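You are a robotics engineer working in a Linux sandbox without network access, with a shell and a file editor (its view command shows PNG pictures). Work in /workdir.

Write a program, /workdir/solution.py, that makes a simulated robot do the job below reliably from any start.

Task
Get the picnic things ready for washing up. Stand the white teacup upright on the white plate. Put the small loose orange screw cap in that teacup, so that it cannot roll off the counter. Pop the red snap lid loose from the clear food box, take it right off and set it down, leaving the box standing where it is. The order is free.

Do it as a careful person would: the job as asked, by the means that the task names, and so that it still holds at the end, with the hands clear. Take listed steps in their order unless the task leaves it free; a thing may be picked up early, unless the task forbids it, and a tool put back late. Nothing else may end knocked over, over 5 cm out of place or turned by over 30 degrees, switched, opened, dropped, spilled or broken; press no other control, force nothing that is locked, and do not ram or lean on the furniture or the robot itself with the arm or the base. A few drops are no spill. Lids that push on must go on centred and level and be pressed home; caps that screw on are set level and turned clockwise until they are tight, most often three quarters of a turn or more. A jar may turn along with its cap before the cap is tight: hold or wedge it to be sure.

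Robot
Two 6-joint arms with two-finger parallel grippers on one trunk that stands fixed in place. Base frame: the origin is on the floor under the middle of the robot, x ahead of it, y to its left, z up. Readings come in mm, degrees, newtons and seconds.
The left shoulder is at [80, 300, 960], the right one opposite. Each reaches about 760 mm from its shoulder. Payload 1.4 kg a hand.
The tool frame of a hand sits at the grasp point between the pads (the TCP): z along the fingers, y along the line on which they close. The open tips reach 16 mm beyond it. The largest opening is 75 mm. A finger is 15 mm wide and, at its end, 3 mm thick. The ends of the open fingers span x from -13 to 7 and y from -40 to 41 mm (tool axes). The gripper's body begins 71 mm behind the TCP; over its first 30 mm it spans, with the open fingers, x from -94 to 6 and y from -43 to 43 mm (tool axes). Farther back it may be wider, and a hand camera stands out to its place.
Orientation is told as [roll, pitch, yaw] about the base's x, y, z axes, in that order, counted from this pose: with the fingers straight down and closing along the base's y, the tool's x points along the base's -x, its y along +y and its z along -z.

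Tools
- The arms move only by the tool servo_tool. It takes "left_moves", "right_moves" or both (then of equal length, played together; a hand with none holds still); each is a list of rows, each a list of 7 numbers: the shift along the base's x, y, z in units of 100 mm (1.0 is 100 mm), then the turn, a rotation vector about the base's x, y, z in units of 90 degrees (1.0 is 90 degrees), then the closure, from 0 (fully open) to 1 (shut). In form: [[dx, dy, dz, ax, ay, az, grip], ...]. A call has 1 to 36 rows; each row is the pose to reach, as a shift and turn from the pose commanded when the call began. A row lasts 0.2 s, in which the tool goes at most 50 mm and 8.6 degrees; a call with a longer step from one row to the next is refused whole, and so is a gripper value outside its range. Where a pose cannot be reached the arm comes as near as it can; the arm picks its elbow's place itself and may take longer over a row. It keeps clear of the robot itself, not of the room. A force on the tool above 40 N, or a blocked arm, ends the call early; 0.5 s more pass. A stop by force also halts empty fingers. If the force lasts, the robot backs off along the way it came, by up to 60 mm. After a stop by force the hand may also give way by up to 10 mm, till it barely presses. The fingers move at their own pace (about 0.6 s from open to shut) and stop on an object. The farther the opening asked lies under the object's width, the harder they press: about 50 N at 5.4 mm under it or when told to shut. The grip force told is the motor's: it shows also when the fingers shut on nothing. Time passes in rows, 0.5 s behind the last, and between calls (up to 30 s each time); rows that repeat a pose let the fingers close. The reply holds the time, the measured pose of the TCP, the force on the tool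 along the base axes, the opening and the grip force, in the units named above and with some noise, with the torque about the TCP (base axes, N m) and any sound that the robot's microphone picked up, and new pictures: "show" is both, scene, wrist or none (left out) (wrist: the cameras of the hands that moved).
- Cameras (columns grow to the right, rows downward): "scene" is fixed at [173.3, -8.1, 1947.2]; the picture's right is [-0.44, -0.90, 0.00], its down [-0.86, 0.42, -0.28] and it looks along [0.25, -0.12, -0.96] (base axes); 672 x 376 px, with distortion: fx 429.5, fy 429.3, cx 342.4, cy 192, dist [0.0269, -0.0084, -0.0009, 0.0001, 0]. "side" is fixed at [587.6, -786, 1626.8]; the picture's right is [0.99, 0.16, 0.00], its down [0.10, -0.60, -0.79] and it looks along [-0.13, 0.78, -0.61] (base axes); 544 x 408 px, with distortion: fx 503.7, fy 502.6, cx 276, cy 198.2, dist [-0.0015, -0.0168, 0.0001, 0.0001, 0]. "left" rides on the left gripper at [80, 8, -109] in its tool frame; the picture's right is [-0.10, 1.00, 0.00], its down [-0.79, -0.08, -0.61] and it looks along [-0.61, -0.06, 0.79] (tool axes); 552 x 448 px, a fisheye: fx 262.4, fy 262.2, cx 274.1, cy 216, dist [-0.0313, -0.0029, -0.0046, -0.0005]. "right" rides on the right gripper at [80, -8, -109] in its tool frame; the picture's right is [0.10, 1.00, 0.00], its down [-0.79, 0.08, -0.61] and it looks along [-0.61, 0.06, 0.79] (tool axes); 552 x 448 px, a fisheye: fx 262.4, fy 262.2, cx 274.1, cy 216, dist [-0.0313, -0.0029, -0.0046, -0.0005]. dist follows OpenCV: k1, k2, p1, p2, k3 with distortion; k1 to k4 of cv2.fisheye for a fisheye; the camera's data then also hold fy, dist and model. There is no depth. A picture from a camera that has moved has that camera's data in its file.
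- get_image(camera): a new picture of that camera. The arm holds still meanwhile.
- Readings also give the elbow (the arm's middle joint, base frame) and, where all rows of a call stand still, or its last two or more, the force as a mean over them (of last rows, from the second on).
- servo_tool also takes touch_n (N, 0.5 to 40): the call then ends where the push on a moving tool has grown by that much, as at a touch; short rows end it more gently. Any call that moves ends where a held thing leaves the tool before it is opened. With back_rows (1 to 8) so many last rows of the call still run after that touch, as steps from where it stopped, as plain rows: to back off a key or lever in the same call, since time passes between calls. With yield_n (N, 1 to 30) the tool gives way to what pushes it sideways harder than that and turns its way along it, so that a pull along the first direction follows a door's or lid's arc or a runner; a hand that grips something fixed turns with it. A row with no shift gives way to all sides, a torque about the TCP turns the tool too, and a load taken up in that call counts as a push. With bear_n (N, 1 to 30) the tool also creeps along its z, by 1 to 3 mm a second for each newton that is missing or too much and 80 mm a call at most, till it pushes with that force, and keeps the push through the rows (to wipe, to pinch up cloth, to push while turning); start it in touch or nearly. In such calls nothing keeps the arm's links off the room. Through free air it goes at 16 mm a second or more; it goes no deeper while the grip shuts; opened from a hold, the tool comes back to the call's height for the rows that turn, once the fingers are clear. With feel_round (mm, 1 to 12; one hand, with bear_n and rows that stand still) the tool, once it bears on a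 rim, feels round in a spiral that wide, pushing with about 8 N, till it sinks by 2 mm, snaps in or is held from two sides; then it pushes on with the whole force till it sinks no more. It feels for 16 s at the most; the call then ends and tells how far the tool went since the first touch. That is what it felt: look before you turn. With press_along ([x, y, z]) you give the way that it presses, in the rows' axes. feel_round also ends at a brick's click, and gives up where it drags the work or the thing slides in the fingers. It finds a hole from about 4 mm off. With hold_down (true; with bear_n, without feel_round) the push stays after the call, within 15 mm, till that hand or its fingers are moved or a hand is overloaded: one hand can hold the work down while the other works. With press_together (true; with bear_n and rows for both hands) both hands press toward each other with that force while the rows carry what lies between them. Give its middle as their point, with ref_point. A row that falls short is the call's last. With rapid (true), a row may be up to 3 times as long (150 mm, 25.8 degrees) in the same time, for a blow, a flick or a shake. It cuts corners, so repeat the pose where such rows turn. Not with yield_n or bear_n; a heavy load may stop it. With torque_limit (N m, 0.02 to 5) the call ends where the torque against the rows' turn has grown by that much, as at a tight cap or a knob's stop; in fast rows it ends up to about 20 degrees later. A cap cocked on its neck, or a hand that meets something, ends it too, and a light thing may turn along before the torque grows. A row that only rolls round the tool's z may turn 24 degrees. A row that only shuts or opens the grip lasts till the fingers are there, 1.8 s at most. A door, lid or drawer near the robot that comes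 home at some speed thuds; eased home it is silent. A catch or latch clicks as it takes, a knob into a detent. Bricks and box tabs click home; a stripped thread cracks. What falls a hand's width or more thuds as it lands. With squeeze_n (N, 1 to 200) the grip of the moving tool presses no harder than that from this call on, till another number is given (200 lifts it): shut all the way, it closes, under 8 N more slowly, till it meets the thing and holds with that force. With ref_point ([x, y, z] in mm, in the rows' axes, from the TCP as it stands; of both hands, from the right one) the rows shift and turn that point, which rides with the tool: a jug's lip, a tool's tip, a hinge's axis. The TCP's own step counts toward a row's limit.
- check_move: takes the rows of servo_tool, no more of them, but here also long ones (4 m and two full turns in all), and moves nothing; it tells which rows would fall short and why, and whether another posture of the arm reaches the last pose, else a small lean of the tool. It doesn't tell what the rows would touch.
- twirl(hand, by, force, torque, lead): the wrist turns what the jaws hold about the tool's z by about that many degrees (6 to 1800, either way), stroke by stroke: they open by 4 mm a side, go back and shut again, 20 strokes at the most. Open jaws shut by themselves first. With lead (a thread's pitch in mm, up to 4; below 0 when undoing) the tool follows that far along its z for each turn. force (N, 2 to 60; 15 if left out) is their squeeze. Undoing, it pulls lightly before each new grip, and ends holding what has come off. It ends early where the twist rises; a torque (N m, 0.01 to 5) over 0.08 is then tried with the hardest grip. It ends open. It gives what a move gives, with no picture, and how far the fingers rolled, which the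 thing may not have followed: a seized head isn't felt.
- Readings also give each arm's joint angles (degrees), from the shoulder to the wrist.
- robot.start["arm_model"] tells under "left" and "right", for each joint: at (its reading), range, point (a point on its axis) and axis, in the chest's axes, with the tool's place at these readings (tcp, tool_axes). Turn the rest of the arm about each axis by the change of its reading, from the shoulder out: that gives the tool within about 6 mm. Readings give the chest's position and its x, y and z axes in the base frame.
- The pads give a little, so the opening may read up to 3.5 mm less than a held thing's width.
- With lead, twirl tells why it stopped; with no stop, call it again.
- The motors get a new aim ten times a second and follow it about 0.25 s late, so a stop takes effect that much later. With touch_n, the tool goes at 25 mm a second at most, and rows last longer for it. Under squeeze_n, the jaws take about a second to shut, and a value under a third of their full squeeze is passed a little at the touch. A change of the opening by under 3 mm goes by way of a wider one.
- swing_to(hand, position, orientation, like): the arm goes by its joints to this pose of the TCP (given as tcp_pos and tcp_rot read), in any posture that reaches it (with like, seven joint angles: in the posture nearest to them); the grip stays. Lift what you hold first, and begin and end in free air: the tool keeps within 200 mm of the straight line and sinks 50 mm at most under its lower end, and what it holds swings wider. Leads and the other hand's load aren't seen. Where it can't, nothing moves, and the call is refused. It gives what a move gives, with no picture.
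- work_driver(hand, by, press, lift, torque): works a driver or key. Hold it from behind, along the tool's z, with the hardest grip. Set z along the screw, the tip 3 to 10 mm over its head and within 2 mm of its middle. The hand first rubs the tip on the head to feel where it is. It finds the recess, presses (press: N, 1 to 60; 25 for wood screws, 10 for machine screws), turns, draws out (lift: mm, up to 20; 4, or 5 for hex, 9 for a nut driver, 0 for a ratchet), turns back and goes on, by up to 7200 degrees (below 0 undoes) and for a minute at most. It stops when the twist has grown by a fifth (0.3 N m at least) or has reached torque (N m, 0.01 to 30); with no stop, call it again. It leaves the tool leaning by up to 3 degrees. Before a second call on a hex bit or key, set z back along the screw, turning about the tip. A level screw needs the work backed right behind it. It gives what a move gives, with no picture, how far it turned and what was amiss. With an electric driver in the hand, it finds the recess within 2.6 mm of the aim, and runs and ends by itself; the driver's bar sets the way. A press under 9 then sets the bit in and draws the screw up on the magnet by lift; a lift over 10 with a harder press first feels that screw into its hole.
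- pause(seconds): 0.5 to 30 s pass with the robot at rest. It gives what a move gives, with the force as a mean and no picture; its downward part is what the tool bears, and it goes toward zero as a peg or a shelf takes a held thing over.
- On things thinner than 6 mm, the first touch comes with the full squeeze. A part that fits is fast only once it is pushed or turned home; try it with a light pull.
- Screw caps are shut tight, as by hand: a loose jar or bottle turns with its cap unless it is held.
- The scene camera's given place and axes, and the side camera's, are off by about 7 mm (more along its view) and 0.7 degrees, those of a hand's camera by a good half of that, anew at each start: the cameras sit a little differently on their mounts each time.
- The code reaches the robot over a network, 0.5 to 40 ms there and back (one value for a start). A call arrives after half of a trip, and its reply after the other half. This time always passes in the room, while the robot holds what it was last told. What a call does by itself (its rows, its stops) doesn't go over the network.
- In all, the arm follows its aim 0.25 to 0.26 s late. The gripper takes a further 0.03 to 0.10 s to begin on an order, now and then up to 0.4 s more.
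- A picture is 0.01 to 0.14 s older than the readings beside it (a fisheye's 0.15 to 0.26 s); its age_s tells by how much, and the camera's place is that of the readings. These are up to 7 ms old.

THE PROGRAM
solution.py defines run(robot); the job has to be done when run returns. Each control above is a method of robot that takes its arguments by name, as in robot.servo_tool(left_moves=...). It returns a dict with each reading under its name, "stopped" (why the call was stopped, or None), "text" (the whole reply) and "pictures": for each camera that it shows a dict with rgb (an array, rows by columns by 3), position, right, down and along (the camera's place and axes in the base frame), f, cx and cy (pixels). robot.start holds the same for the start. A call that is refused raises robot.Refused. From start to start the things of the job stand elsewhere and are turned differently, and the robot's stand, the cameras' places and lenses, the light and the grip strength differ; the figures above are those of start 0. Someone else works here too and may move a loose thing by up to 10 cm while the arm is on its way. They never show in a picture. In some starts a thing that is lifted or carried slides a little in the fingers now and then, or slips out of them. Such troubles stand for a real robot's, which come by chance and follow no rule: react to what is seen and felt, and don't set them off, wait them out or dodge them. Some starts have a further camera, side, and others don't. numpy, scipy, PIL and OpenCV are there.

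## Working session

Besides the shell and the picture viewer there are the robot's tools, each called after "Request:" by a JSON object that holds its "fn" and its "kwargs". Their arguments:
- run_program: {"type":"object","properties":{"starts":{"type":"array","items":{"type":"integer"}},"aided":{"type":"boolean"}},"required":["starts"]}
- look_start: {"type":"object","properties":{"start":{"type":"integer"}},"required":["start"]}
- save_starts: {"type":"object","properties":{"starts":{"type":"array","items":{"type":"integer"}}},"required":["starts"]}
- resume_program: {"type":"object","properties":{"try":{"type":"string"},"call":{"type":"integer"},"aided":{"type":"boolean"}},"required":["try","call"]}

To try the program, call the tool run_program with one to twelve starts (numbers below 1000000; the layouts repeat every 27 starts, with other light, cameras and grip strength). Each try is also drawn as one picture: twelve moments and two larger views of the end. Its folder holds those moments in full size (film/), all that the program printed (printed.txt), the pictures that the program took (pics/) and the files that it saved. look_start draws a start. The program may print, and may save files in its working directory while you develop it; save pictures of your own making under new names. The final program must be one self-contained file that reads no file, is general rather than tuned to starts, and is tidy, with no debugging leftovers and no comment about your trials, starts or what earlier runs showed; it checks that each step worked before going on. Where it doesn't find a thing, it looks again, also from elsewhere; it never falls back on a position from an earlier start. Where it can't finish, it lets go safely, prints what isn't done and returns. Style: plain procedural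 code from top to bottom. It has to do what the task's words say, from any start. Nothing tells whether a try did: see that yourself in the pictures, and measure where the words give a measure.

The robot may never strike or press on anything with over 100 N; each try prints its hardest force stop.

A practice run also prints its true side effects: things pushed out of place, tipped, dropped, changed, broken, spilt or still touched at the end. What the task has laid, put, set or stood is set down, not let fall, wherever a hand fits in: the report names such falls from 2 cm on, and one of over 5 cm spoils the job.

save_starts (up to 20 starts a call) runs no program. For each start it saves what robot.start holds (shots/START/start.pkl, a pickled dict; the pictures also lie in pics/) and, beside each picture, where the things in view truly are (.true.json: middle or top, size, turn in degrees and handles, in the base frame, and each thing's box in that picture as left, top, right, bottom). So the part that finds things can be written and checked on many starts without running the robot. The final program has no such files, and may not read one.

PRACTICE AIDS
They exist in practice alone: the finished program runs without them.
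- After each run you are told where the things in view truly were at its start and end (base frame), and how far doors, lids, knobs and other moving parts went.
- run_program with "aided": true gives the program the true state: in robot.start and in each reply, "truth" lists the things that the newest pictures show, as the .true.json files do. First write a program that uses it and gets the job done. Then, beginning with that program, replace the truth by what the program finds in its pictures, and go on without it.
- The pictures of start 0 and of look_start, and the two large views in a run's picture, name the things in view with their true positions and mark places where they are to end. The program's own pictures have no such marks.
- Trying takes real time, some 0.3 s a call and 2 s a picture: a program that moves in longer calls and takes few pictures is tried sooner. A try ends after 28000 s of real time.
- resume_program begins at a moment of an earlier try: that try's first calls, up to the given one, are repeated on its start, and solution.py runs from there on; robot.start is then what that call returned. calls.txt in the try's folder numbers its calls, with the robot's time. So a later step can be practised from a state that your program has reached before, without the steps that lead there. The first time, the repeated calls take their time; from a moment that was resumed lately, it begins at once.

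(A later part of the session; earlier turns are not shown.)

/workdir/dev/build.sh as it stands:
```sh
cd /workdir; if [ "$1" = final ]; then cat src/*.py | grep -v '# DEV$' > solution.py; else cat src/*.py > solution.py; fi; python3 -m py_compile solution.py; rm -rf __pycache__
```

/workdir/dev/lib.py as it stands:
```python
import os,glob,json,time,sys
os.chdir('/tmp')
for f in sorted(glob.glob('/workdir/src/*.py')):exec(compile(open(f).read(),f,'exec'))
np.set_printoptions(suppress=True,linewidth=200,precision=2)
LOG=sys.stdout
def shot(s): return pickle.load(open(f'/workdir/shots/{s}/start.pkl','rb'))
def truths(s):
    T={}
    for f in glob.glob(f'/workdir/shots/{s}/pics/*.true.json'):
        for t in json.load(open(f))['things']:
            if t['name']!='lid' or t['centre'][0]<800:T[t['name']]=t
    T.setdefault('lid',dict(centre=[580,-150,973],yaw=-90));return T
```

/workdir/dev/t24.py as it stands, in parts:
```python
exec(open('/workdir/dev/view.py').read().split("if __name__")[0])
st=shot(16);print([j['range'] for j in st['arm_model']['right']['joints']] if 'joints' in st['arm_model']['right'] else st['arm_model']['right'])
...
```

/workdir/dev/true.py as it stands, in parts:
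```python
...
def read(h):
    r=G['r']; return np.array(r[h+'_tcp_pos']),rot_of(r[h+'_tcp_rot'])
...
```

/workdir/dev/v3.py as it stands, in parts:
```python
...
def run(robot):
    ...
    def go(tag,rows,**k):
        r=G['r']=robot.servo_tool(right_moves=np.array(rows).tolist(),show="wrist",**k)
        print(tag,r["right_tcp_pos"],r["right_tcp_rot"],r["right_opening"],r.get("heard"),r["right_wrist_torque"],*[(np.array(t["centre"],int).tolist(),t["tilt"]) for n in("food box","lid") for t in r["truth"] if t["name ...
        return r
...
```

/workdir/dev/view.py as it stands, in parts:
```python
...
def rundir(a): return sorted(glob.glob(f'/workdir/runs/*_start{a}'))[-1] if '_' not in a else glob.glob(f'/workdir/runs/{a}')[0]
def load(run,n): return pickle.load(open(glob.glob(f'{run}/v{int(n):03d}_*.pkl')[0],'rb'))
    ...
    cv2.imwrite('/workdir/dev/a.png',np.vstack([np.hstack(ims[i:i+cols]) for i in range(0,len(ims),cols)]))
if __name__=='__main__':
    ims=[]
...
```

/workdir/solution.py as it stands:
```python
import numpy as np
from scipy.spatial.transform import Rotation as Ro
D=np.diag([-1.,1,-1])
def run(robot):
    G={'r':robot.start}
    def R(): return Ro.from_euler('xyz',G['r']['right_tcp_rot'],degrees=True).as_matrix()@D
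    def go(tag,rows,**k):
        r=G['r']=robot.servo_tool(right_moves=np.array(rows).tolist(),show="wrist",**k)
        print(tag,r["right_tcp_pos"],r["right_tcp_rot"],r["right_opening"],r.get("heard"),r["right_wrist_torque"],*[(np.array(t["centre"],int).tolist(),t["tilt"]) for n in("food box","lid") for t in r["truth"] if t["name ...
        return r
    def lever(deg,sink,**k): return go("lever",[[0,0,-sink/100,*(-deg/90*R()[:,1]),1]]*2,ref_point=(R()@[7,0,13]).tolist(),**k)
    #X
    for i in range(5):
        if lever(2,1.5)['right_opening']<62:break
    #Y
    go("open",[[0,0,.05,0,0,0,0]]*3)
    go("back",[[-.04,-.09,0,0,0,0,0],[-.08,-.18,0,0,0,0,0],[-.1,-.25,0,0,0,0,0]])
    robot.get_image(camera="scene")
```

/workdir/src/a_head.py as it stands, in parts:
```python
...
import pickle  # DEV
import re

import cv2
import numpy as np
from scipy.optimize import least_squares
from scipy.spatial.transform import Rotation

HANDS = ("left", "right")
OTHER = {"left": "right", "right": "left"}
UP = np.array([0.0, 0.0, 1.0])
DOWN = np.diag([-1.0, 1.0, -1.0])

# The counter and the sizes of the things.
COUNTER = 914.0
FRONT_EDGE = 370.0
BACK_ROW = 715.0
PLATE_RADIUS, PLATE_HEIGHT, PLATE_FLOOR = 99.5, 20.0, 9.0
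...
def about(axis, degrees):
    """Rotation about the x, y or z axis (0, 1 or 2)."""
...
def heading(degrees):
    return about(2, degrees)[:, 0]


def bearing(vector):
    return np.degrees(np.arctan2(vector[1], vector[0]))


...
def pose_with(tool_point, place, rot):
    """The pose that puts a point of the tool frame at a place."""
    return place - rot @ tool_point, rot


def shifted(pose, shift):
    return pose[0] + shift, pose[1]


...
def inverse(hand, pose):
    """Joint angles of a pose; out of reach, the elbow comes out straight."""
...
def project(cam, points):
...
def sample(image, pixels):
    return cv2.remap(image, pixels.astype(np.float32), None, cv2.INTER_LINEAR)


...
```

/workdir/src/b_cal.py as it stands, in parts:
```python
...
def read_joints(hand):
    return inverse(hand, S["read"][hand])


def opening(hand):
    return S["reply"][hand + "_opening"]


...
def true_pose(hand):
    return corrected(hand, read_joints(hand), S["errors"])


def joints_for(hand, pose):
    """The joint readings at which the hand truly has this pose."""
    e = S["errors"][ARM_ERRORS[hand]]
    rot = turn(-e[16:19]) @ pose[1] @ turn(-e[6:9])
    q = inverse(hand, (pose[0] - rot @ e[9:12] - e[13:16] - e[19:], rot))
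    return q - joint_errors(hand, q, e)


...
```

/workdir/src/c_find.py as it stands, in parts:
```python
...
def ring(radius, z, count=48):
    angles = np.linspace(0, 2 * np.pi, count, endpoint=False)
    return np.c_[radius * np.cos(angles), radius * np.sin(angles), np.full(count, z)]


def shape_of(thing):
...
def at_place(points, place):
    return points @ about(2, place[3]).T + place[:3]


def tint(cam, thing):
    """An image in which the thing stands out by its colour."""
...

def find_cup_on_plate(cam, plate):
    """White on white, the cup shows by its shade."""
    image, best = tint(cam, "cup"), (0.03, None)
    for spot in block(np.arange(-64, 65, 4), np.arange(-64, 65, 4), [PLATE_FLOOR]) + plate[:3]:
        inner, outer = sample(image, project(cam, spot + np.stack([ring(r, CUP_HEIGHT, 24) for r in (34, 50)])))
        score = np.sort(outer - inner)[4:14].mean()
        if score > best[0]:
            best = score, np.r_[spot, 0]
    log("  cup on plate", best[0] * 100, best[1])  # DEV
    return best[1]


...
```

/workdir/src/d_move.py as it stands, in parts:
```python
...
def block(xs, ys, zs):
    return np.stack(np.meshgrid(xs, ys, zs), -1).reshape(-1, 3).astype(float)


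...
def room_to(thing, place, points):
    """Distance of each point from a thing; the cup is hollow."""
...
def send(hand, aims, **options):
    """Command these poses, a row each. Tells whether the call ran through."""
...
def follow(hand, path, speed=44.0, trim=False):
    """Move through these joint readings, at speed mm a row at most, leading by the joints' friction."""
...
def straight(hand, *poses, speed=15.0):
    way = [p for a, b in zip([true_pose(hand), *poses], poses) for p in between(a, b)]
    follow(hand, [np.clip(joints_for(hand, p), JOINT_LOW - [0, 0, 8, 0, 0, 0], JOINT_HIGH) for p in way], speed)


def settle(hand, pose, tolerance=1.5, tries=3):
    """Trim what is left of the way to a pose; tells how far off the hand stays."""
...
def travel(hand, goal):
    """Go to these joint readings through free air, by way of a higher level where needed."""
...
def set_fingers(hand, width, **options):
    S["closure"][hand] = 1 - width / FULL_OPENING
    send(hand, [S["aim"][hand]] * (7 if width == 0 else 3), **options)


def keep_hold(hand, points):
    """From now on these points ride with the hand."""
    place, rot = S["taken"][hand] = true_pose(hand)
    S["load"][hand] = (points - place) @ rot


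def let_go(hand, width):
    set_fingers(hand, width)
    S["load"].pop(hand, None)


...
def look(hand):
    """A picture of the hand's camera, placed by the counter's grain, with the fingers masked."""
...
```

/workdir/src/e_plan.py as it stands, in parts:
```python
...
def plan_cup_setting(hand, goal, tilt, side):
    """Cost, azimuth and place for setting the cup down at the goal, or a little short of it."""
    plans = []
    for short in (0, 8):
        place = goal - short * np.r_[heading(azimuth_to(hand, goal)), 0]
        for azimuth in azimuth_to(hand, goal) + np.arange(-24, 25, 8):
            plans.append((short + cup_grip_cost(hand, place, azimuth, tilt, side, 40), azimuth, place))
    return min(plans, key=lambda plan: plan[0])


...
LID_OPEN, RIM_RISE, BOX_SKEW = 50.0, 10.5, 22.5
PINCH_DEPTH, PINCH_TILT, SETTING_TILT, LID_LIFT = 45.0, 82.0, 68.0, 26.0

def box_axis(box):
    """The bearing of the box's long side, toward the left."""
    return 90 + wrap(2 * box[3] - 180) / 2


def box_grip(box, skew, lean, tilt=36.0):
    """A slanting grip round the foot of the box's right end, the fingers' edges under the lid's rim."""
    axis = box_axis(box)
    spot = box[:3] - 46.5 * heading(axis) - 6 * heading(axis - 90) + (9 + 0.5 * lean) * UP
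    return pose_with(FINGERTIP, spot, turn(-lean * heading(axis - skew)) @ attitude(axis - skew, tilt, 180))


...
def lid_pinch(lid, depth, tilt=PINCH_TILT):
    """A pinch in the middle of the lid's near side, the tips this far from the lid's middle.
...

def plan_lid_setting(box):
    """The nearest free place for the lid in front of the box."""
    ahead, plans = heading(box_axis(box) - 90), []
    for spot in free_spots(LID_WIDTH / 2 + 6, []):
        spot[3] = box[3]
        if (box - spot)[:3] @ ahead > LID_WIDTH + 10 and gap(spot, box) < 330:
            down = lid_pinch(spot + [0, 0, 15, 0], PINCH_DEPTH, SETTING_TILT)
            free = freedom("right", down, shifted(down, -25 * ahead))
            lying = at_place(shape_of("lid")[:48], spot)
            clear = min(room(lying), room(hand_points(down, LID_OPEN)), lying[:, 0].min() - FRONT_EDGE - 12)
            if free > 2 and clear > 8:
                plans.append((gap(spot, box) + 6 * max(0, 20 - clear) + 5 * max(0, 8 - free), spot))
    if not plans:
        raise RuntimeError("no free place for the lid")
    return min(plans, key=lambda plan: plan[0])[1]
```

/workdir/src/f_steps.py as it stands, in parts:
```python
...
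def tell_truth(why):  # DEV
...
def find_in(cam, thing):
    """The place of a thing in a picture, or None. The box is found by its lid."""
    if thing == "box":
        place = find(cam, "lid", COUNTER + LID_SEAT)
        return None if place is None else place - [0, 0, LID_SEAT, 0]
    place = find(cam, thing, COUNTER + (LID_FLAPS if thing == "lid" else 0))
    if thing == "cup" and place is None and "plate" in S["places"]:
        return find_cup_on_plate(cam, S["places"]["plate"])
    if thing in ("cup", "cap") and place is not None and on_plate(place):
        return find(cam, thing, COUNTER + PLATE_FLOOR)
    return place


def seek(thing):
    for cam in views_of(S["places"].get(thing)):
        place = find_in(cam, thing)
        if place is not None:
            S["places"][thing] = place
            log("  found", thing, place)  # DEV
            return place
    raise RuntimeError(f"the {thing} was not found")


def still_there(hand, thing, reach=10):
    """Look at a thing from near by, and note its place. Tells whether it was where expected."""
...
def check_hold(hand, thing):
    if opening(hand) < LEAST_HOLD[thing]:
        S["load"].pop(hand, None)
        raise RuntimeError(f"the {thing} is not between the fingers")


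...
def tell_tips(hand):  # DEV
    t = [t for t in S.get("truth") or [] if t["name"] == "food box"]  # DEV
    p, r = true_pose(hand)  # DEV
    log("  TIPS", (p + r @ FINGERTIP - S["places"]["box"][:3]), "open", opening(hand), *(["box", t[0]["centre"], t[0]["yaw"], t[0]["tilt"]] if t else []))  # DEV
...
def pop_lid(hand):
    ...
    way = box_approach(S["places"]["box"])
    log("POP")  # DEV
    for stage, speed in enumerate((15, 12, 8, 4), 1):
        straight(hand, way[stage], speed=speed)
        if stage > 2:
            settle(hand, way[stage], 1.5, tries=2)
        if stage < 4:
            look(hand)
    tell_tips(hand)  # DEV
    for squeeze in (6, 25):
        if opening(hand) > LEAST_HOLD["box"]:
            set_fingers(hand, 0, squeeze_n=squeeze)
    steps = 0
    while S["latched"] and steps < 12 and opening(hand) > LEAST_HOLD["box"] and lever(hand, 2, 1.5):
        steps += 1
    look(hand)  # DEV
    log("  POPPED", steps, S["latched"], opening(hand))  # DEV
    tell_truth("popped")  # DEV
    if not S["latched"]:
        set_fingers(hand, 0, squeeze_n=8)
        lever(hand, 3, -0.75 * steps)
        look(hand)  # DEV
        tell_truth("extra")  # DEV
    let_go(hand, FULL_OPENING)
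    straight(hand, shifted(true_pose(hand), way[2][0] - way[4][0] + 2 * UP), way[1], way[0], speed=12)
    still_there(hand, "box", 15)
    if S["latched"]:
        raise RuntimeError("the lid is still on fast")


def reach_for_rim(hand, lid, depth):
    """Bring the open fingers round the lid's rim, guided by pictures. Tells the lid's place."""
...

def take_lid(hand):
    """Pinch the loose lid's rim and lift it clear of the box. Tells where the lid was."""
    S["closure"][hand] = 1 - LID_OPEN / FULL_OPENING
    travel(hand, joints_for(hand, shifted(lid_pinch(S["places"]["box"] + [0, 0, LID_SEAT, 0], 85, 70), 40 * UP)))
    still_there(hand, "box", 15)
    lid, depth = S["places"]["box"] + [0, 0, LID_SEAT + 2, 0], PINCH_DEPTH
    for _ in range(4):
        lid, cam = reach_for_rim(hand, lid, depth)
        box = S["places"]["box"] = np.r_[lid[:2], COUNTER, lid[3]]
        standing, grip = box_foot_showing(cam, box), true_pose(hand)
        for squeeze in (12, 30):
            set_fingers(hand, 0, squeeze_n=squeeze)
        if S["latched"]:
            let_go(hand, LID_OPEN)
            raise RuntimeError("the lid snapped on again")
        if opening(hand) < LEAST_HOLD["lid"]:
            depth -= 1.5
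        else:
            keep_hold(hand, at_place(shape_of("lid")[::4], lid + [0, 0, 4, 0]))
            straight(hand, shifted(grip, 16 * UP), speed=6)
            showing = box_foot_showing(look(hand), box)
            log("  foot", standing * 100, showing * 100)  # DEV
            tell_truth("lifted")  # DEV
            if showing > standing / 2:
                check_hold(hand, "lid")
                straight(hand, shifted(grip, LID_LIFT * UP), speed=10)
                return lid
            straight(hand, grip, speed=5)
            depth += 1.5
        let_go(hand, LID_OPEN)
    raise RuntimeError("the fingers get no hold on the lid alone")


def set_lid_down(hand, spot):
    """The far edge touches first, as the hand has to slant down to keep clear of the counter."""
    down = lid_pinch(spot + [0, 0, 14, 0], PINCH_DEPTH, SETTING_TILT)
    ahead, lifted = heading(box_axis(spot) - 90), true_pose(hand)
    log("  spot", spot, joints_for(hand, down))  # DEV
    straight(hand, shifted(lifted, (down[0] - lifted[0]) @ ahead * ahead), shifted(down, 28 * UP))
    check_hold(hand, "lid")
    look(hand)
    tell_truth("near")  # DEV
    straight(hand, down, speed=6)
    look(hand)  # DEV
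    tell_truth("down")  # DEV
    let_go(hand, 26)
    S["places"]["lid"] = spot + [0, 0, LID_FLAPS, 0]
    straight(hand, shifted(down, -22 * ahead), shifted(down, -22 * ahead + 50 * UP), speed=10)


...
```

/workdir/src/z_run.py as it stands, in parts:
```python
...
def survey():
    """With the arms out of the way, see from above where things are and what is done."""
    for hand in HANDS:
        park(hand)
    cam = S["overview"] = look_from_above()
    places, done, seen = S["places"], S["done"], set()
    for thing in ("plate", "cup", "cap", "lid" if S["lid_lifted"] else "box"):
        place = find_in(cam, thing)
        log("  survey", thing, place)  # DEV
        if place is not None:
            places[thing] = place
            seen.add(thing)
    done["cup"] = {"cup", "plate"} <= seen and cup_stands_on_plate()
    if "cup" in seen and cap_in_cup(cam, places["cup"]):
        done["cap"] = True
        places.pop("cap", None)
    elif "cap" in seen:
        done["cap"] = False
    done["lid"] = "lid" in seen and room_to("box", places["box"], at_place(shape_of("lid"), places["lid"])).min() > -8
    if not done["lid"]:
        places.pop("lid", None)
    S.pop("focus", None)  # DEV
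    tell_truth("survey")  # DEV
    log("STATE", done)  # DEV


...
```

View /workdir/dev/a.png

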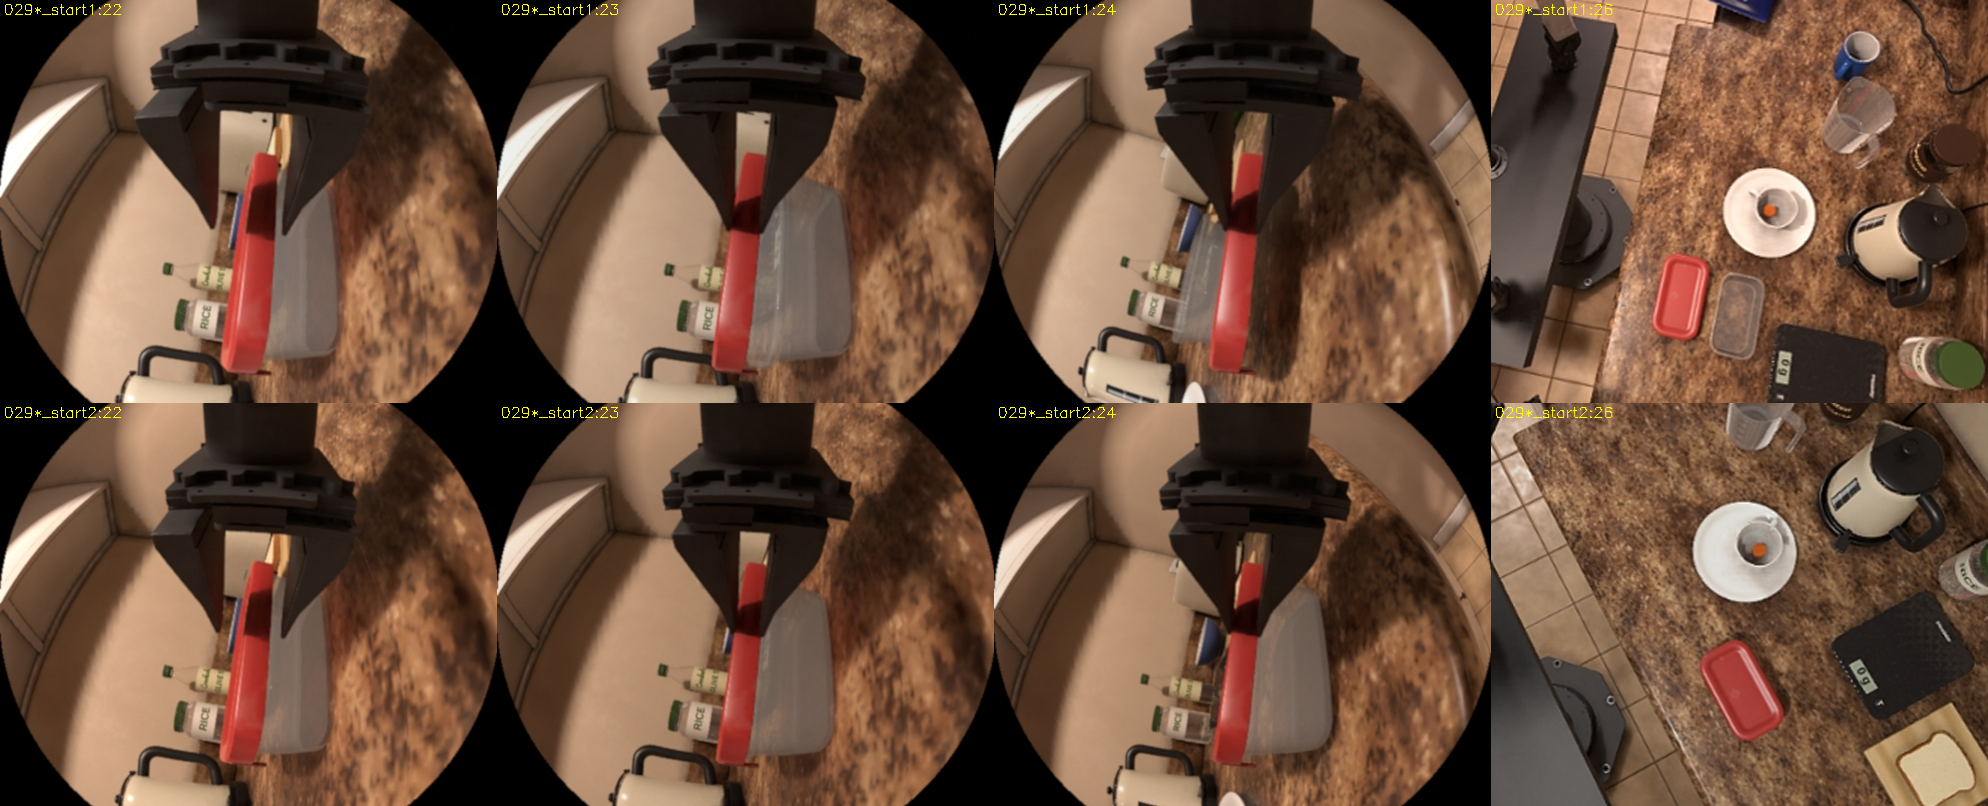

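```bash
cd /workdir; cat > dev/t25.py <<'E'
exec(open('/workdir/dev/view.py').read().split("if __name__")[0])
def warmth(cam, points):
    colour = np.log(sample(cam["rgb"], project(cam, points)) + 10.0)
    return colour[..., 0] - colour[..., 2]
def box_foot_height(cam, box):
    axis = box_axis(box); heights = np.arange(-22, 48)
    wall = box[:3] - 37*heading(axis-90) + np.outer(np.linspace(-45,25,36), heading(axis)) + heights[:,None,None]*UP
    profile = np.median(warmth(cam, wall), axis=1)
    step = np.convolve(profile, np.repeat([-1,1],10)/10, "valid")
    return heights[10 + step.argmax()], round(step.max(),2), profile[::4].round(1)
for r,ns in (('029*_start1',(21,22,23)),('029*_start2',(21,22,23,24)),('031*_start2',range(12,38))):
    for n in ns:
        try:d=load(rundir(r),n)
        except: continue
        if 'fingers' not in d['cam']:continue
        T={t['name']:t for t in d['truth'] if t['centre'][0]<800}
        print(r,n,d['pose']['right'][0].round(),T['food box']['centre'],T['food box']['tilt'],*box_foot_height(d['cam'],d['places']['box']))
E
python3 dev/t25.py
```

```text
029*_start1 21 [ 525. -236.  981.] [583.0, -240.0, 944.0] 0 4 0.46 [0.8 0.9 0.9 0.8 0.9 0.9 0.6 0.4 0.3 0.2 0.2 0.3 0.2 0.2 0.2 0.3 0.2 0.2]
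029*_start1 22 [ 530. -238.  984.] [583.0, -240.0, 944.0] 0 3 0.47 [0.7 0.8 0.9 0.8 0.9 0.9 0.6 0.4 0.3 0.3 0.2 0.2 0.2 0.2 0.2 0.2 0.3 0.2]
029*_start1 23 [ 529. -238.  998.] [583.0, -240.0, 944.0] 0 4 0.45 [0.8 0.9 0.9 0.8 0.8 0.9 0.8 0.5 0.3 0.3 0.2 0.2 0.2 0.2 0.2 0.2 0.2 0.2]
029*_start2 21 [ 522. -143.  979.] [583.0, -141.0, 944.0] 0 4 0.44 [0.8 0.9 0.9 0.9 0.9 0.9 0.7 0.4 0.3 0.3 0.3 0.3 0.3 0.3 0.3 0.3 0.3 0.3]
029*_start2 22 [ 525. -144.  981.] [583.0, -141.0, 944.0] 0 4 0.45 [0.8 0.9 0.9 0.9 0.9 0.9 0.7 0.4 0.3 0.3 0.3 0.3 0.3 0.3 0.3 0.4 0.3 0.3]
029*_start2 23 [ 522. -145.  987.] [581.0, -142.0, 945.0] 1 3 0.57 [0.8 0.9 1.  0.9 0.9 0.9 0.8 0.4 0.3 0.3 0.3 0.3 0.3 0.3 0.3 0.3 0.3 0.3]
029*_start2 24 [ 409. -141.  996.] [462.0, -137.0, 950.0] 9 38 0.02 [0.3 0.3 0.3 0.3 0.3 0.3 0.3 0.3 0.3 0.3 0.3 0.3 0.4 1.2 1.3 1.2 1.2 1.1]
031*_start2 12 [ 522. -132.  987.] [580.0, -126.0, 944.0] 0 4 0.45 [0.9 0.9 0.9 0.9 0.9 0.9 0.7 0.4 0.3 0.3 0.3 0.3 0.3 0.3 0.3 0.4 0.3 0.3]
031*_start2 13 [ 521. -131.  987.] [580.0, -126.0, 944.0] 0 4 0.43 [0.9 0.9 0.9 0.9 0.9 0.9 0.7 0.4 0.3 0.3 0.3 0.3 0.3 0.3 0.3 0.3 0.3 0.3]
031*_start2 14 [ 505. -135.  987.] [580.0, -126.0, 944.0] 0 4 0.41 [0.8 0.8 0.9 0.9 0.9 0.9 0.7 0.4 0.3 0.3 0.3 0.3 0.3 0.3 0.3 0.3 0.3 0.3]
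031*_start2 15 [ 517. -132.  989.] [580.0, -126.0, 944.0] 0 3 0.45 [0.9 0.9 0.9 0.9 0.9 1.  0.7 0.4 0.3 0.3 0.3 0.3 0.3 0.3 0.3 0.3 0.3 0.3]
031*_start2 16 [ 523. -132.  990.] [580.0, -126.0, 944.0] 0 3 0.45 [0.9 0.9 0.9 0.9 0.9 0.9 0.7 0.4 0.3 0.3 0.3 0.3 0.3 0.3 0.3 0.3 0.4 0.3]
031*_start2 17 [ 523. -133.  991.] [580.0, -126.0, 944.0] 0 3 0.44 [0.8 0.9 0.9 0.9 0.9 0.9 0.7 0.4 0.3 0.3 0.3 0.3 0.3 0.3 0.3 0.3 0.3 0.2]
031*_start2 18 [ 505. -133.  987.] [580.0, -126.0, 944.0] 0 4 0.41 [0.9 0.8 0.9 0.9 0.9 0.9 0.7 0.4 0.3 0.3 0.3 0.3 0.3 0.3 0.3 0.3 0.3 0.3]
031*_start2 19 [ 517. -128.  990.] [580.0, -126.0, 944.0] 0 4 0.45 [0.9 0.9 0.9 0.9 0.9 0.9 0.7 0.4 0.3 0.3 0.3 0.3 0.3 0.3 0.3 0.3 0.3 0.3]
031*_start2 20 [ 524. -134.  988.] [580.0, -126.0, 944.0] 0 3 0.46 [0.8 0.8 0.9 0.9 0.9 1.  0.7 0.4 0.3 0.3 0.3 0.3 0.3 0.3 0.3 0.3 0.3 0.3]
031*_start2 21 [ 523. -133.  988.] [580.0, -126.0, 944.0] 0 3 0.46 [0.8 0.9 0.9 0.9 0.9 1.  0.7 0.4 0.3 0.3 0.3 0.3 0.3 0.3 0.3 0.3 0.3 0.3]
031*_start2 22 [ 523. -133.  990.] [580.0, -126.0, 944.0] 0 4 0.43 [0.8 0.9 0.9 0.9 0.9 0.9 0.7 0.4 0.4 0.3 0.3 0.3 0.3 0.3 0.3 0.3 0.3 0.3]
031*_start2 23 [ 506. -133.  986.] [580.0, -126.0, 944.0] 0 4 0.42 [0.9 0.8 0.9 0.9 0.9 0.9 0.7 0.4 0.3 0.3 0.3 0.3 0.3 0.3 0.3 0.3 0.3 0.3]
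031*_start2 24 [ 520. -129.  989.] [580.0, -126.0, 944.0] 0 3 0.46 [0.9 0.9 0.9 0.9 0.9 1.  0.6 0.4 0.3 0.3 0.3 0.3 0.3 0.3 0.3 0.3 0.3 0.2]
031*_start2 25 [ 526. -133.  989.] [580.0, -126.0, 944.0] 0 3 0.46 [0.8 0.8 0.9 0.9 0.9 1.  0.7 0.4 0.3 0.3 0.3 0.3 0.3 0.3 0.3 0.3 0.4 0.3]
031*_start2 26 [ 524. -131.  988.] [580.0, -126.0, 944.0] 0 3 0.46 [0.8 0.9 0.9 0.9 0.9 1.  0.7 0.4 0.3 0.3 0.3 0.3 0.3 0.3 0.3 0.4 0.3 0.3]
031*_start2 27 [ 523. -131.  988.] [580.0, -126.0, 944.0] 0 4 0.44 [0.9 0.9 0.9 0.9 0.9 0.9 0.7 0.4 0.4 0.3 0.3 0.3 0.3 0.3 0.3 0.3 0.3 0.3]
031*_start2 28 [ 507. -134.  987.] [580.0, -126.0, 944.0] 0 4 0.42 [0.9 0.8 0.9 0.9 0.9 0.9 0.7 0.4 0.3 0.3 0.3 0.3 0.3 0.3 0.3 0.3 0.3 0.3]
031*_start2 29 [ 519. -130.  990.] [580.0, -126.0, 944.0] 0 3 0.46 [0.9 0.9 0.9 0.9 0.9 1.  0.7 0.4 0.3 0.3 0.3 0.3 0.3 0.3 0.3 0.3 0.4 0.3]
031*_start2 30 [ 527. -134.  989.] [580.0, -126.0, 944.0] 0 3 0.47 [0.8 0.8 0.9 0.9 0.9 1.  0.7 0.4 0.3 0.3 0.3 0.3 0.3 0.3 0.3 0.3 0.4 0.3]
031*_start2 31 [ 526. -131.  989.] [580.0, -126.0, 944.0] 0 3 0.46 [0.8 0.9 0.9 0.9 0.9 1.  0.7 0.4 0.3 0.3 0.3 0.3 0.3 0.3 0.3 0.3 0.4 0.3]
031*_start2 32 [ 526. -131.  988.] [579.0, -126.0, 948.0] 5 5 0.58 [0.9 0.9 0.9 0.9 0.9 1.  1.  0.4 0.3 0.3 0.3 0.3 0.3 0.3 0.3 0.3 0.2 0.2]
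031*_start2 33 [ 510. -134.  986.] [577.0, -126.0, 944.0] 0 3 0.43 [0.9 0.9 0.9 0.9 0.9 0.9 0.6 0.4 0.3 0.3 0.3 0.3 0.3 0.3 0.3 0.3 0.3 0.3]
031*_start2 34 [ 518. -131.  989.] [577.0, -126.0, 944.0] 0 2 0.45 [0.9 0.9 0.9 0.9 0.9 0.9 0.6 0.3 0.3 0.3 0.3 0.3 0.3 0.3 0.3 0.3 0.3 0.3]
031*_start2 35 [ 524. -131.  990.] [577.0, -126.0, 944.0] 0 2 0.46 [0.8 0.9 0.9 0.9 0.9 0.9 0.6 0.3 0.3 0.3 0.3 0.3 0.3 0.3 0.3 0.3 0.4 0.3]
031*_start2 36 [ 524. -133.  986.] [577.0, -126.0, 944.0] 0 2 0.45 [0.9 0.8 0.9 1.  0.9 0.9 0.6 0.4 0.3 0.3 0.3 0.3 0.3 0.3 0.3 0.4 0.3 0.3]
031*_start2 37 [ 524. -133.  983.] [577.0, -126.0, 945.0] 2 1 0.54 [0.9 0.9 0.9 0.9 0.9 0.9 0.4 0.3 0.3 0.3 0.3 0.3 0.3 0.3 0.3 0.3 0.3 0.3]
```

```bash
cd /workdir; for r in 029_start1 029_start2 029_start16 025_start0; do echo $r; grep "picture\|TRUE set\|TRUE down\|TRUE survey\|cup on plate" runs/$r/log.txt | grep -B1 -A3 "TRUE set" | head -8| cut -c1-150; done; python3 dev/view.py "029*_start1:12,13+029*_start2:12,13+029*_start16:12,13" 4 0.9 nomarks
```

```text
029_start1
    picture 12 left
  TRUE set cup [627.9, -10.1, 951.0] 151.0 0 plate [620.0, -10.0, 924.0] -90.0 0 cap [620.0, -9.0, 935.0] 151.0 0 box [580.0, -250.0, 944.0] -90.0 0 l
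    picture 13 scene
  cup on plate 24.981918 [645.4, -9.4, 923.0, 0.0]
  TRUE survey cup [627.9, -10.1, 951.0] 151.0 0 plate [620.0, -10.0, 924.0] -90.0 0 cap [620.0, -9.0, 935.0] 151.0 0 box [580.0, -250.0, 944.0] -90.0 
029_start2
    picture 12 left
  TRUE set cup [637.8, 81.5, 951.0] 26.0 0 plate [620.0, 90.0, 924.0] -90.0 0 cap [644.0, 78.0, 935.0] 86.0 0 box [580.0, -150.0, 944.0] -90.0 0 lid [
    picture 13 scene
  cup on plate 19.722935 [627.8, 76.9, 923.0, 0.0]
  TRUE survey cup [637.8, 81.5, 951.0] 26.0 0 plate [620.0, 90.0, 924.0] -90.0 0 cap [644.0, 78.0, 935.0] 86.0 0 box [580.0, -150.0, 944.0] -90.0 0
029_start16
    picture 12 right
  TRUE set cup [627.4, -106.2, 951.0] 139.0 0 plate [620.0, -110.0, 924.0] -90.0 0 cap [634.0, -103.0, 935.0] 20.0 0 box [580.0, -350.0, 944.0] -90.0 
    picture 13 scene
  cup on plate 21.083876 [640.9, -86.7, 923.0, 0.0]
  TRUE survey cup [627.4, -106.2, 951.0] 139.0 0 plate [620.0, -110.0, 924.0] -90.0 0 cap [634.0, -103.0, 935.0] 20.0 0 box [580.0, -350.0, 944.0] -90
025_start0
    picture 17 right
  TRUE set cup [632.4, -9.3, 951.0] 132.0 0 plate [620.0, -10.0, 924.0] -90.0 0 cap [635.0, -3.0, 935.0] 25.0 0 box [580.0, -250.0, 944.0] -90.0 0 lid
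    picture 18 scene
  TRUE survey cup [632.4, -9.3, 951.0] 132.0 0 plate [620.0, -10.0, 924.0] -90.0 0 cap [635.0, -3.0, 935.0] 25.0 0 box [580.0, -250.0, 944.0] -90.0 0 
```

View /workdir/dev/a.png

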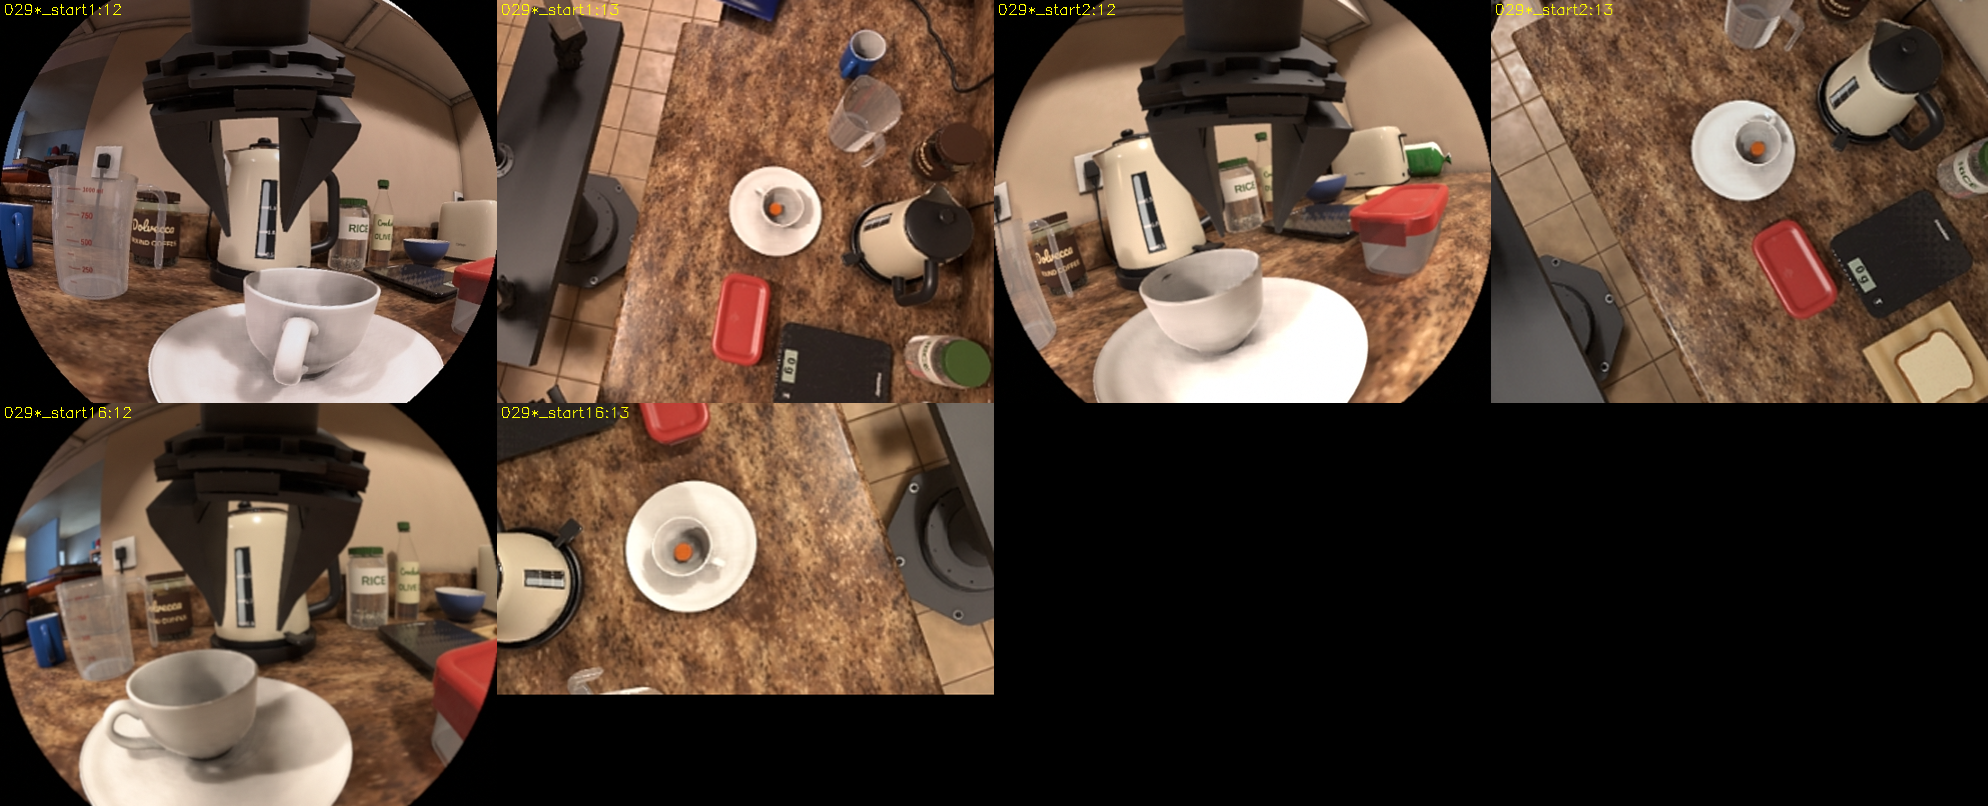

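```bash
cd /workdir; cat > dev/t26.py <<'E'
exec(open('/workdir/dev/view.py').read().split("if __name__")[0])
def fcp(cam, plate,ri,ro):
    spots = block(np.arange(-64, 65, 2), np.arange(-64, 65, 2), [PLATE_FLOOR]) + plate[:3]
    image = tint(cam,"cup")
    inner, rim = (sample(image, project(cam, spots[:,None] + ring(r, CUP_HEIGHT, 32))) for r in (ri, ro))
    score = np.sort(rim - inner)[:, 3:16].mean(1)
    return spots[score.argmax()], score.max()
for r,ns in (('029*_start1',(1,7,12,13,26)),('029*_start2',(1,7,12,13,26)),('029*_start16',(1,7,12,13)),('025*_start0',(1,17,18,))):
    for n in ns:
        d=load(rundir(r),n)
        if 'plate' not in d['places']:continue
        T={t['name']:t for t in d['truth'] if t['centre'][0]<800}
        if 'teacup' not in T: continue
        t=T['teacup'];c=np.array(t['centre'])-5*heading(t['yaw']);pl=d['places']['plate']
        print(r,n,'fingers' in d['cam'],'true rel',(c-T['side plate']['centre'])[:2].round(),*[((p-pl[:3])[:2].round(),round(float(s),3)) for p,s in (fcp(d['cam'],pl,*a) for a in((35,42),(37,42),(36,43)))])
E
python3 dev/t26.py; python3 - <<'E'
import json,glob
for t in json.load(open(glob.glob('/workdir/shots/1/pics/*scene*.true.json')[0]))['things']:
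    if 'cup' in t['name']: print(t)
E
```

```text
029*_start1 7 False true rel [-122.  284.] (array([ 24., -30.]), 0.003) (array([ 22., -36.]), 0.002) (array([ 22., -36.]), 0.003)
029*_start1 12 True true rel [1. 4.] (array([ 60., -60.]), 0.1) (array([ 58., -60.]), 0.064) (array([ 60., -60.]), 0.1)
029*_start1 13 False true rel [1. 4.] (array([2., 0.]), 0.174) (array([2., 0.]), 0.144) (array([2., 0.]), 0.172)
029*_start1 26 False true rel [1. 4.] (array([6., 0.]), 0.165) (array([ 6., -2.]), 0.136) (array([6., 0.]), 0.176)
029*_start2 7 False true rel [-122.  233.] (array([ 12., -24.]), 0.004) (array([ 12., -22.]), 0.002) (array([ 12., -22.]), 0.003)
029*_start2 12 True true rel [25. -5.] (array([-36., -64.]), 0.105) (array([24., 36.]), 0.072) (array([24., 36.]), 0.094)
029*_start2 13 False true rel [25. -5.] (array([12., -6.]), 0.145) (array([14., -6.]), 0.122) (array([14., -6.]), 0.149)
029*_start2 26 False true rel [25. -5.] (array([18., -8.]), 0.143) (array([18., -8.]), 0.121) (array([18., -8.]), 0.149)
029*_start16 7 False true rel [-151.  179.] (array([24., -4.]), 0.002) (array([-60., -62.]), 0.002) (array([22., -4.]), 0.001)
029*_start16 12 True true rel [2. 9.] (array([-46., -24.]), 0.067) (array([-48., -24.]), 0.045) (array([-42., -14.]), 0.062)
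029*_start16 13 False true rel [2. 9.] (array([4., 6.]), 0.172) (array([4., 6.]), 0.149) (array([2., 8.]), 0.16)
025*_start0 17 True true rel [7. 6.] (array([ 14., -34.]), 0.144) (array([ 14., -34.]), 0.103) (array([ 14., -34.]), 0.133)
025*_start0 18 False true rel [7. 6.] (array([12.,  0.]), 0.123) (array([12.,  0.]), 0.099) (array([10.,  0.]), 0.118)
{'name': 'teacup', 'centre': [494.0, 277.0, 945.0], 'size': [112.0, 86.0, 62.0], 'yaw': 148.0, 'tilt': 0, 'foot_top_z': [914.0, 976.0], 'handles': [[449.0, 305.0, 954.0]], 'box': [371, 109, 403, 139]}
```

```bash
cd /workdir; cp -r src dev/src_bak2; python3 - <<'E'
import re
def sub(f,a,b,cnt=1):
    s=open(f).read(); assert a in s,(f,a); open(f,'w').write(s.replace(a,b,cnt))
def swap(f,name,new):
    s=open(f).read()
    m=re.search(r'^def '+name+r'\(.*?(?=^\S|\Z)',s,re.S|re.M) if False else re.search(r'^def '+name+r'\([^\n]*\n(?:(?:[ ][^\n]*)?\n)*',s,re.M)
    open(f,'w').write(s[:m.start()]+new.strip('\n')+'\n\n\n'+s[m.end():])
open('dev/ed.py','w').write('''import re
def sub(f,a,b,cnt=1):
    f='/workdir/src/'+f+'.py'; s=open(f).read(); assert a in s,(f,a); open(f,'w').write(s.replace(a,b,cnt))
def swap(f,name,new):
    f='/workdir/src/'+f+'.py'; s=open(f).read()
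    m=re.search(r'^def '+name+r'\\([^\\n]*\\n(?:(?:[ ][^\\n]*)?\\n)*',s,re.M)
    open(f,'w').write(s[:m.start()]+(new.strip('\\n')+'\\n\\n\\n' if new else '')+s[m.end():])
''')
exec(open('dev/ed.py').read())
swap('c_find','find_cup_on_plate','''
def find_cup_on_plate(cam, plate):
    """White on white, the cup shows from above as a bright rim round a shaded inside."""
    spots = block(np.arange(-64, 65, 2), np.arange(-64, 65, 2), [PLATE_FLOOR]) + plate[:3]
    inside, rim = (sample(tint(cam, "cup"), project(cam, spots[:, None] + ring(radius, CUP_HEIGHT, 32)))
                   for radius in (35, 42))
    score = np.sort(rim - inside)[:, 3:16].mean(1)
    log("  cup on plate", score.max() * 100, spots[score.argmax()] - plate[:3])  # DEV
    return np.r_[spots[score.argmax()], 0] if score.max() > 0.045 else None
''')
swap('c_find','box_foot_showing','''
def warmth(cam, points):
    """How much redder than blue these points look. The clear box is greyer than the counter."""
    colour = np.log(sample(cam["rgb"], project(cam, points)) + 10.0)
    return colour[..., 0] - colour[..., 2]


def box_foot_height(cam, box):
    """How high over the counter the box's near wall ends, seen from the front."""
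    axis, heights = box_axis(box), np.arange(-22, 48)
    foot = box[:3] - 37 * heading(axis - 90) + np.outer(np.linspace(-45, 25, 36), heading(axis))
    profile = np.median(warmth(cam, foot + heights[:, None, None] * UP), axis=1)
    return heights[10 + np.convolve(profile, np.repeat([-1, 1], 10), "valid").argmax()]


def open_box_showing(cam, box):
    """Whether the box stands open at its place, seen from above."""
    inside = block(np.arange(-60, 61, 3), np.arange(-30, 31, 3), [LID_SEAT])
    counter = block(np.arange(FRONT_EDGE + 20, 600, 6), np.arange(-400, 300, 6), [COUNTER])
    greyness = 1 - np.median(warmth(cam, at_place(inside, box)[None])) / np.median(warmth(cam, counter[None]))
    log("  open box", greyness * 100)  # DEV
    return greyness > 0.15
''')
sub('f_steps','''place is None and "plate" in S["places"]:''','''place is None and "plate" in S["places"] and "fingers" not in cam:''')
sub('f_steps','''    S["places"][thing] = place
    return False''','''    S["places"][thing] = place
    return gap(place, before) < reach / 2''')
sub('e_plan','''    """Cost, azimuth and place for setting the cup down at the goal, or a little short of it."""
    plans = []
    for short in (0, 8):''','''    """Cost, azimuth and place for setting the cup down; it swings a little outward in the pinch."""
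    plans = []
    for short in (8, 16):''')
sub('e_plan','plans.append((short + cup_grip_cost','plans.append((short - 8 + cup_grip_cost')
sub('e_plan','(9 + 0.5 * lean) * UP','(11 + 0.4 * lean) * UP')
sub('e_plan','PINCH_DEPTH, PINCH_TILT, SETTING_TILT, LID_LIFT = 45.0,','PINCH_DEPTH, PINCH_TILT, SETTING_TILT, LID_LIFT = 45.9,')
swap('f_steps','lever','''
def lever(hand):
    """Rock the hand a step upright about its fingertips, pressing them down. Tells whether it could."""
    place, rot = S["aim"][hand]
    tips = place + rot @ FINGERTIP - 1.5 * UP - 0.8 * heading(bearing(rot[:, 2]))
    rocked = pose_with(FINGERTIP, tips, rot @ about(1, -2))
    q = inverse(hand, rocked)
    return (q > JOINT_LOW - 1).all() and (q < JOINT_HIGH).all() and send(hand, [rocked] * 2)
''')
s=open('src/f_steps.py').read()
a=s.index('    tell_tips(hand)  # DEV\n    for squeeze in (6, 25)'); b=s.index('    let_go(hand, FULL_OPENING)')
s=s[:a]+'''    follow(hand, [read_joints(hand)])
    tell_tips(hand)  # DEV
    for squeeze in (6, 25):
        if opening(hand) > LEAST_HOLD["box"]:
            set_fingers(hand, 0, squeeze_n=squeeze)
    # After the pop the lid has to rise farther, or it snaps on again.
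    least, steps_left = max(LEAST_HOLD["box"], opening(hand) - 4), 2
    for _ in range(14):
        steps_left -= not S["latched"]
        if steps_left < 0 or opening(hand) < least or not lever(hand):
            break
    look(hand)  # DEV
    log("  POPPED", _, S["latched"], opening(hand))  # DEV
    tell_truth("popped")  # DEV
'''+s[b:]
open('src/f_steps.py','w').write(s)
swap('f_steps','take_lid','''
def take_lid(hand):
    """Pinch the loose lid's rim and lift it clear of the box. Tells where the lid was."""
    S["closure"][hand] = 1 - LID_OPEN / FULL_OPENING
    travel(hand, joints_for(hand, shifted(lid_pinch(S["places"]["box"] + [0, 0, LID_SEAT, 0], 85, 70), 35 * UP)))
    still_there(hand, "box", 15)
    lid, depth = S["places"]["box"] + [0, 0, LID_SEAT + 2, 0], PINCH_DEPTH
    for _ in range(5):
        lid, cam = reach_for_rim(hand, lid, depth)
        box = S["places"]["box"] = np.r_[lid[:2], COUNTER, lid[3]]
        standing, grip = box_foot_height(cam, box), true_pose(hand)
        for squeeze in (8, 30):
            set_fingers(hand, 0, squeeze_n=squeeze)
        if S["latched"]:
            raise RuntimeError("the lid snapped on again")
        if opening(hand) < LEAST_HOLD["lid"]:
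            depth -= 1.2
        else:
            keep_hold(hand, at_place(shape_of("lid")[::4], lid + [0, 0, 6, 0]))
            straight(hand, shifted(grip, LID_LIFT * UP), speed=6)
            settle(hand, shifted(grip, LID_LIFT * UP), 4, tries=2)
            risen = box_foot_height(look(hand), box) - standing
            log("  foot", standing, risen, "lift", true_pose(hand)[0] - grip[0], opening(hand))  # DEV
            tell_truth("lifted")  # DEV
            check_hold(hand, "lid")
            if risen < 7:
                return lid
            straight(hand, grip, speed=5)
            depth += 1.2
        let_go(hand, LID_OPEN)
    raise RuntimeError("the fingers get no hold on the lid alone")
''')
sub('f_steps','down = lid_pinch(spot + [0, 0, 14, 0], PINCH_DEPTH, SETTING_TILT)','down = lid_setting(spot)')
sub('e_plan','down = lid_pinch(spot + [0, 0, 15, 0], PINCH_DEPTH, SETTING_TILT)','down = lid_setting(spot)')
sub('e_plan','def plan_lid_setting(','''def lid_setting(spot):
    """The lid's far edge touches first, as the hand has to slant down to keep clear of the counter."""
    return lid_pinch(spot + [0, 0, LID_FLAPS, 0], PINCH_DEPTH, SETTING_TILT)


def plan_lid_setting(''')
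sub('f_steps','''    """The far edge touches first, as the hand has to slant down to keep clear of the counter."""
''','')
sub('z_run','''    done["lid"] = "lid" in seen and room_to("box", places["box"], at_place(shape_of("lid"), places["lid"])).min() > -8
''','''    done["lid"] = ("lid" in seen and open_box_showing(cam, places["box"])
                   and room_to("box", places["box"], at_place(shape_of("lid"), places["lid"])).min() > -8)
''')
E
sh dev/build.sh; cat > dev/t27.py <<'E'
exec(open('/workdir/dev/view.py').read().split("if __name__")[0])
for r,n in (('029*_start1',26),('029*_start2',26),('029*_start1',13)):
    d=load(rundir(r),n); print(open_box_showing(d['cam'],d['places']['box']), open_box_showing(d['cam'],d['places']['box']+[-120,-50,0,0]))
E
python3 dev/t27.py
```

```text
  open box 44.6
  open box -29.0
True False
  open box -6.0
  open box -56.6
False False
  open box -61.9
  open box 8.5
False False
```

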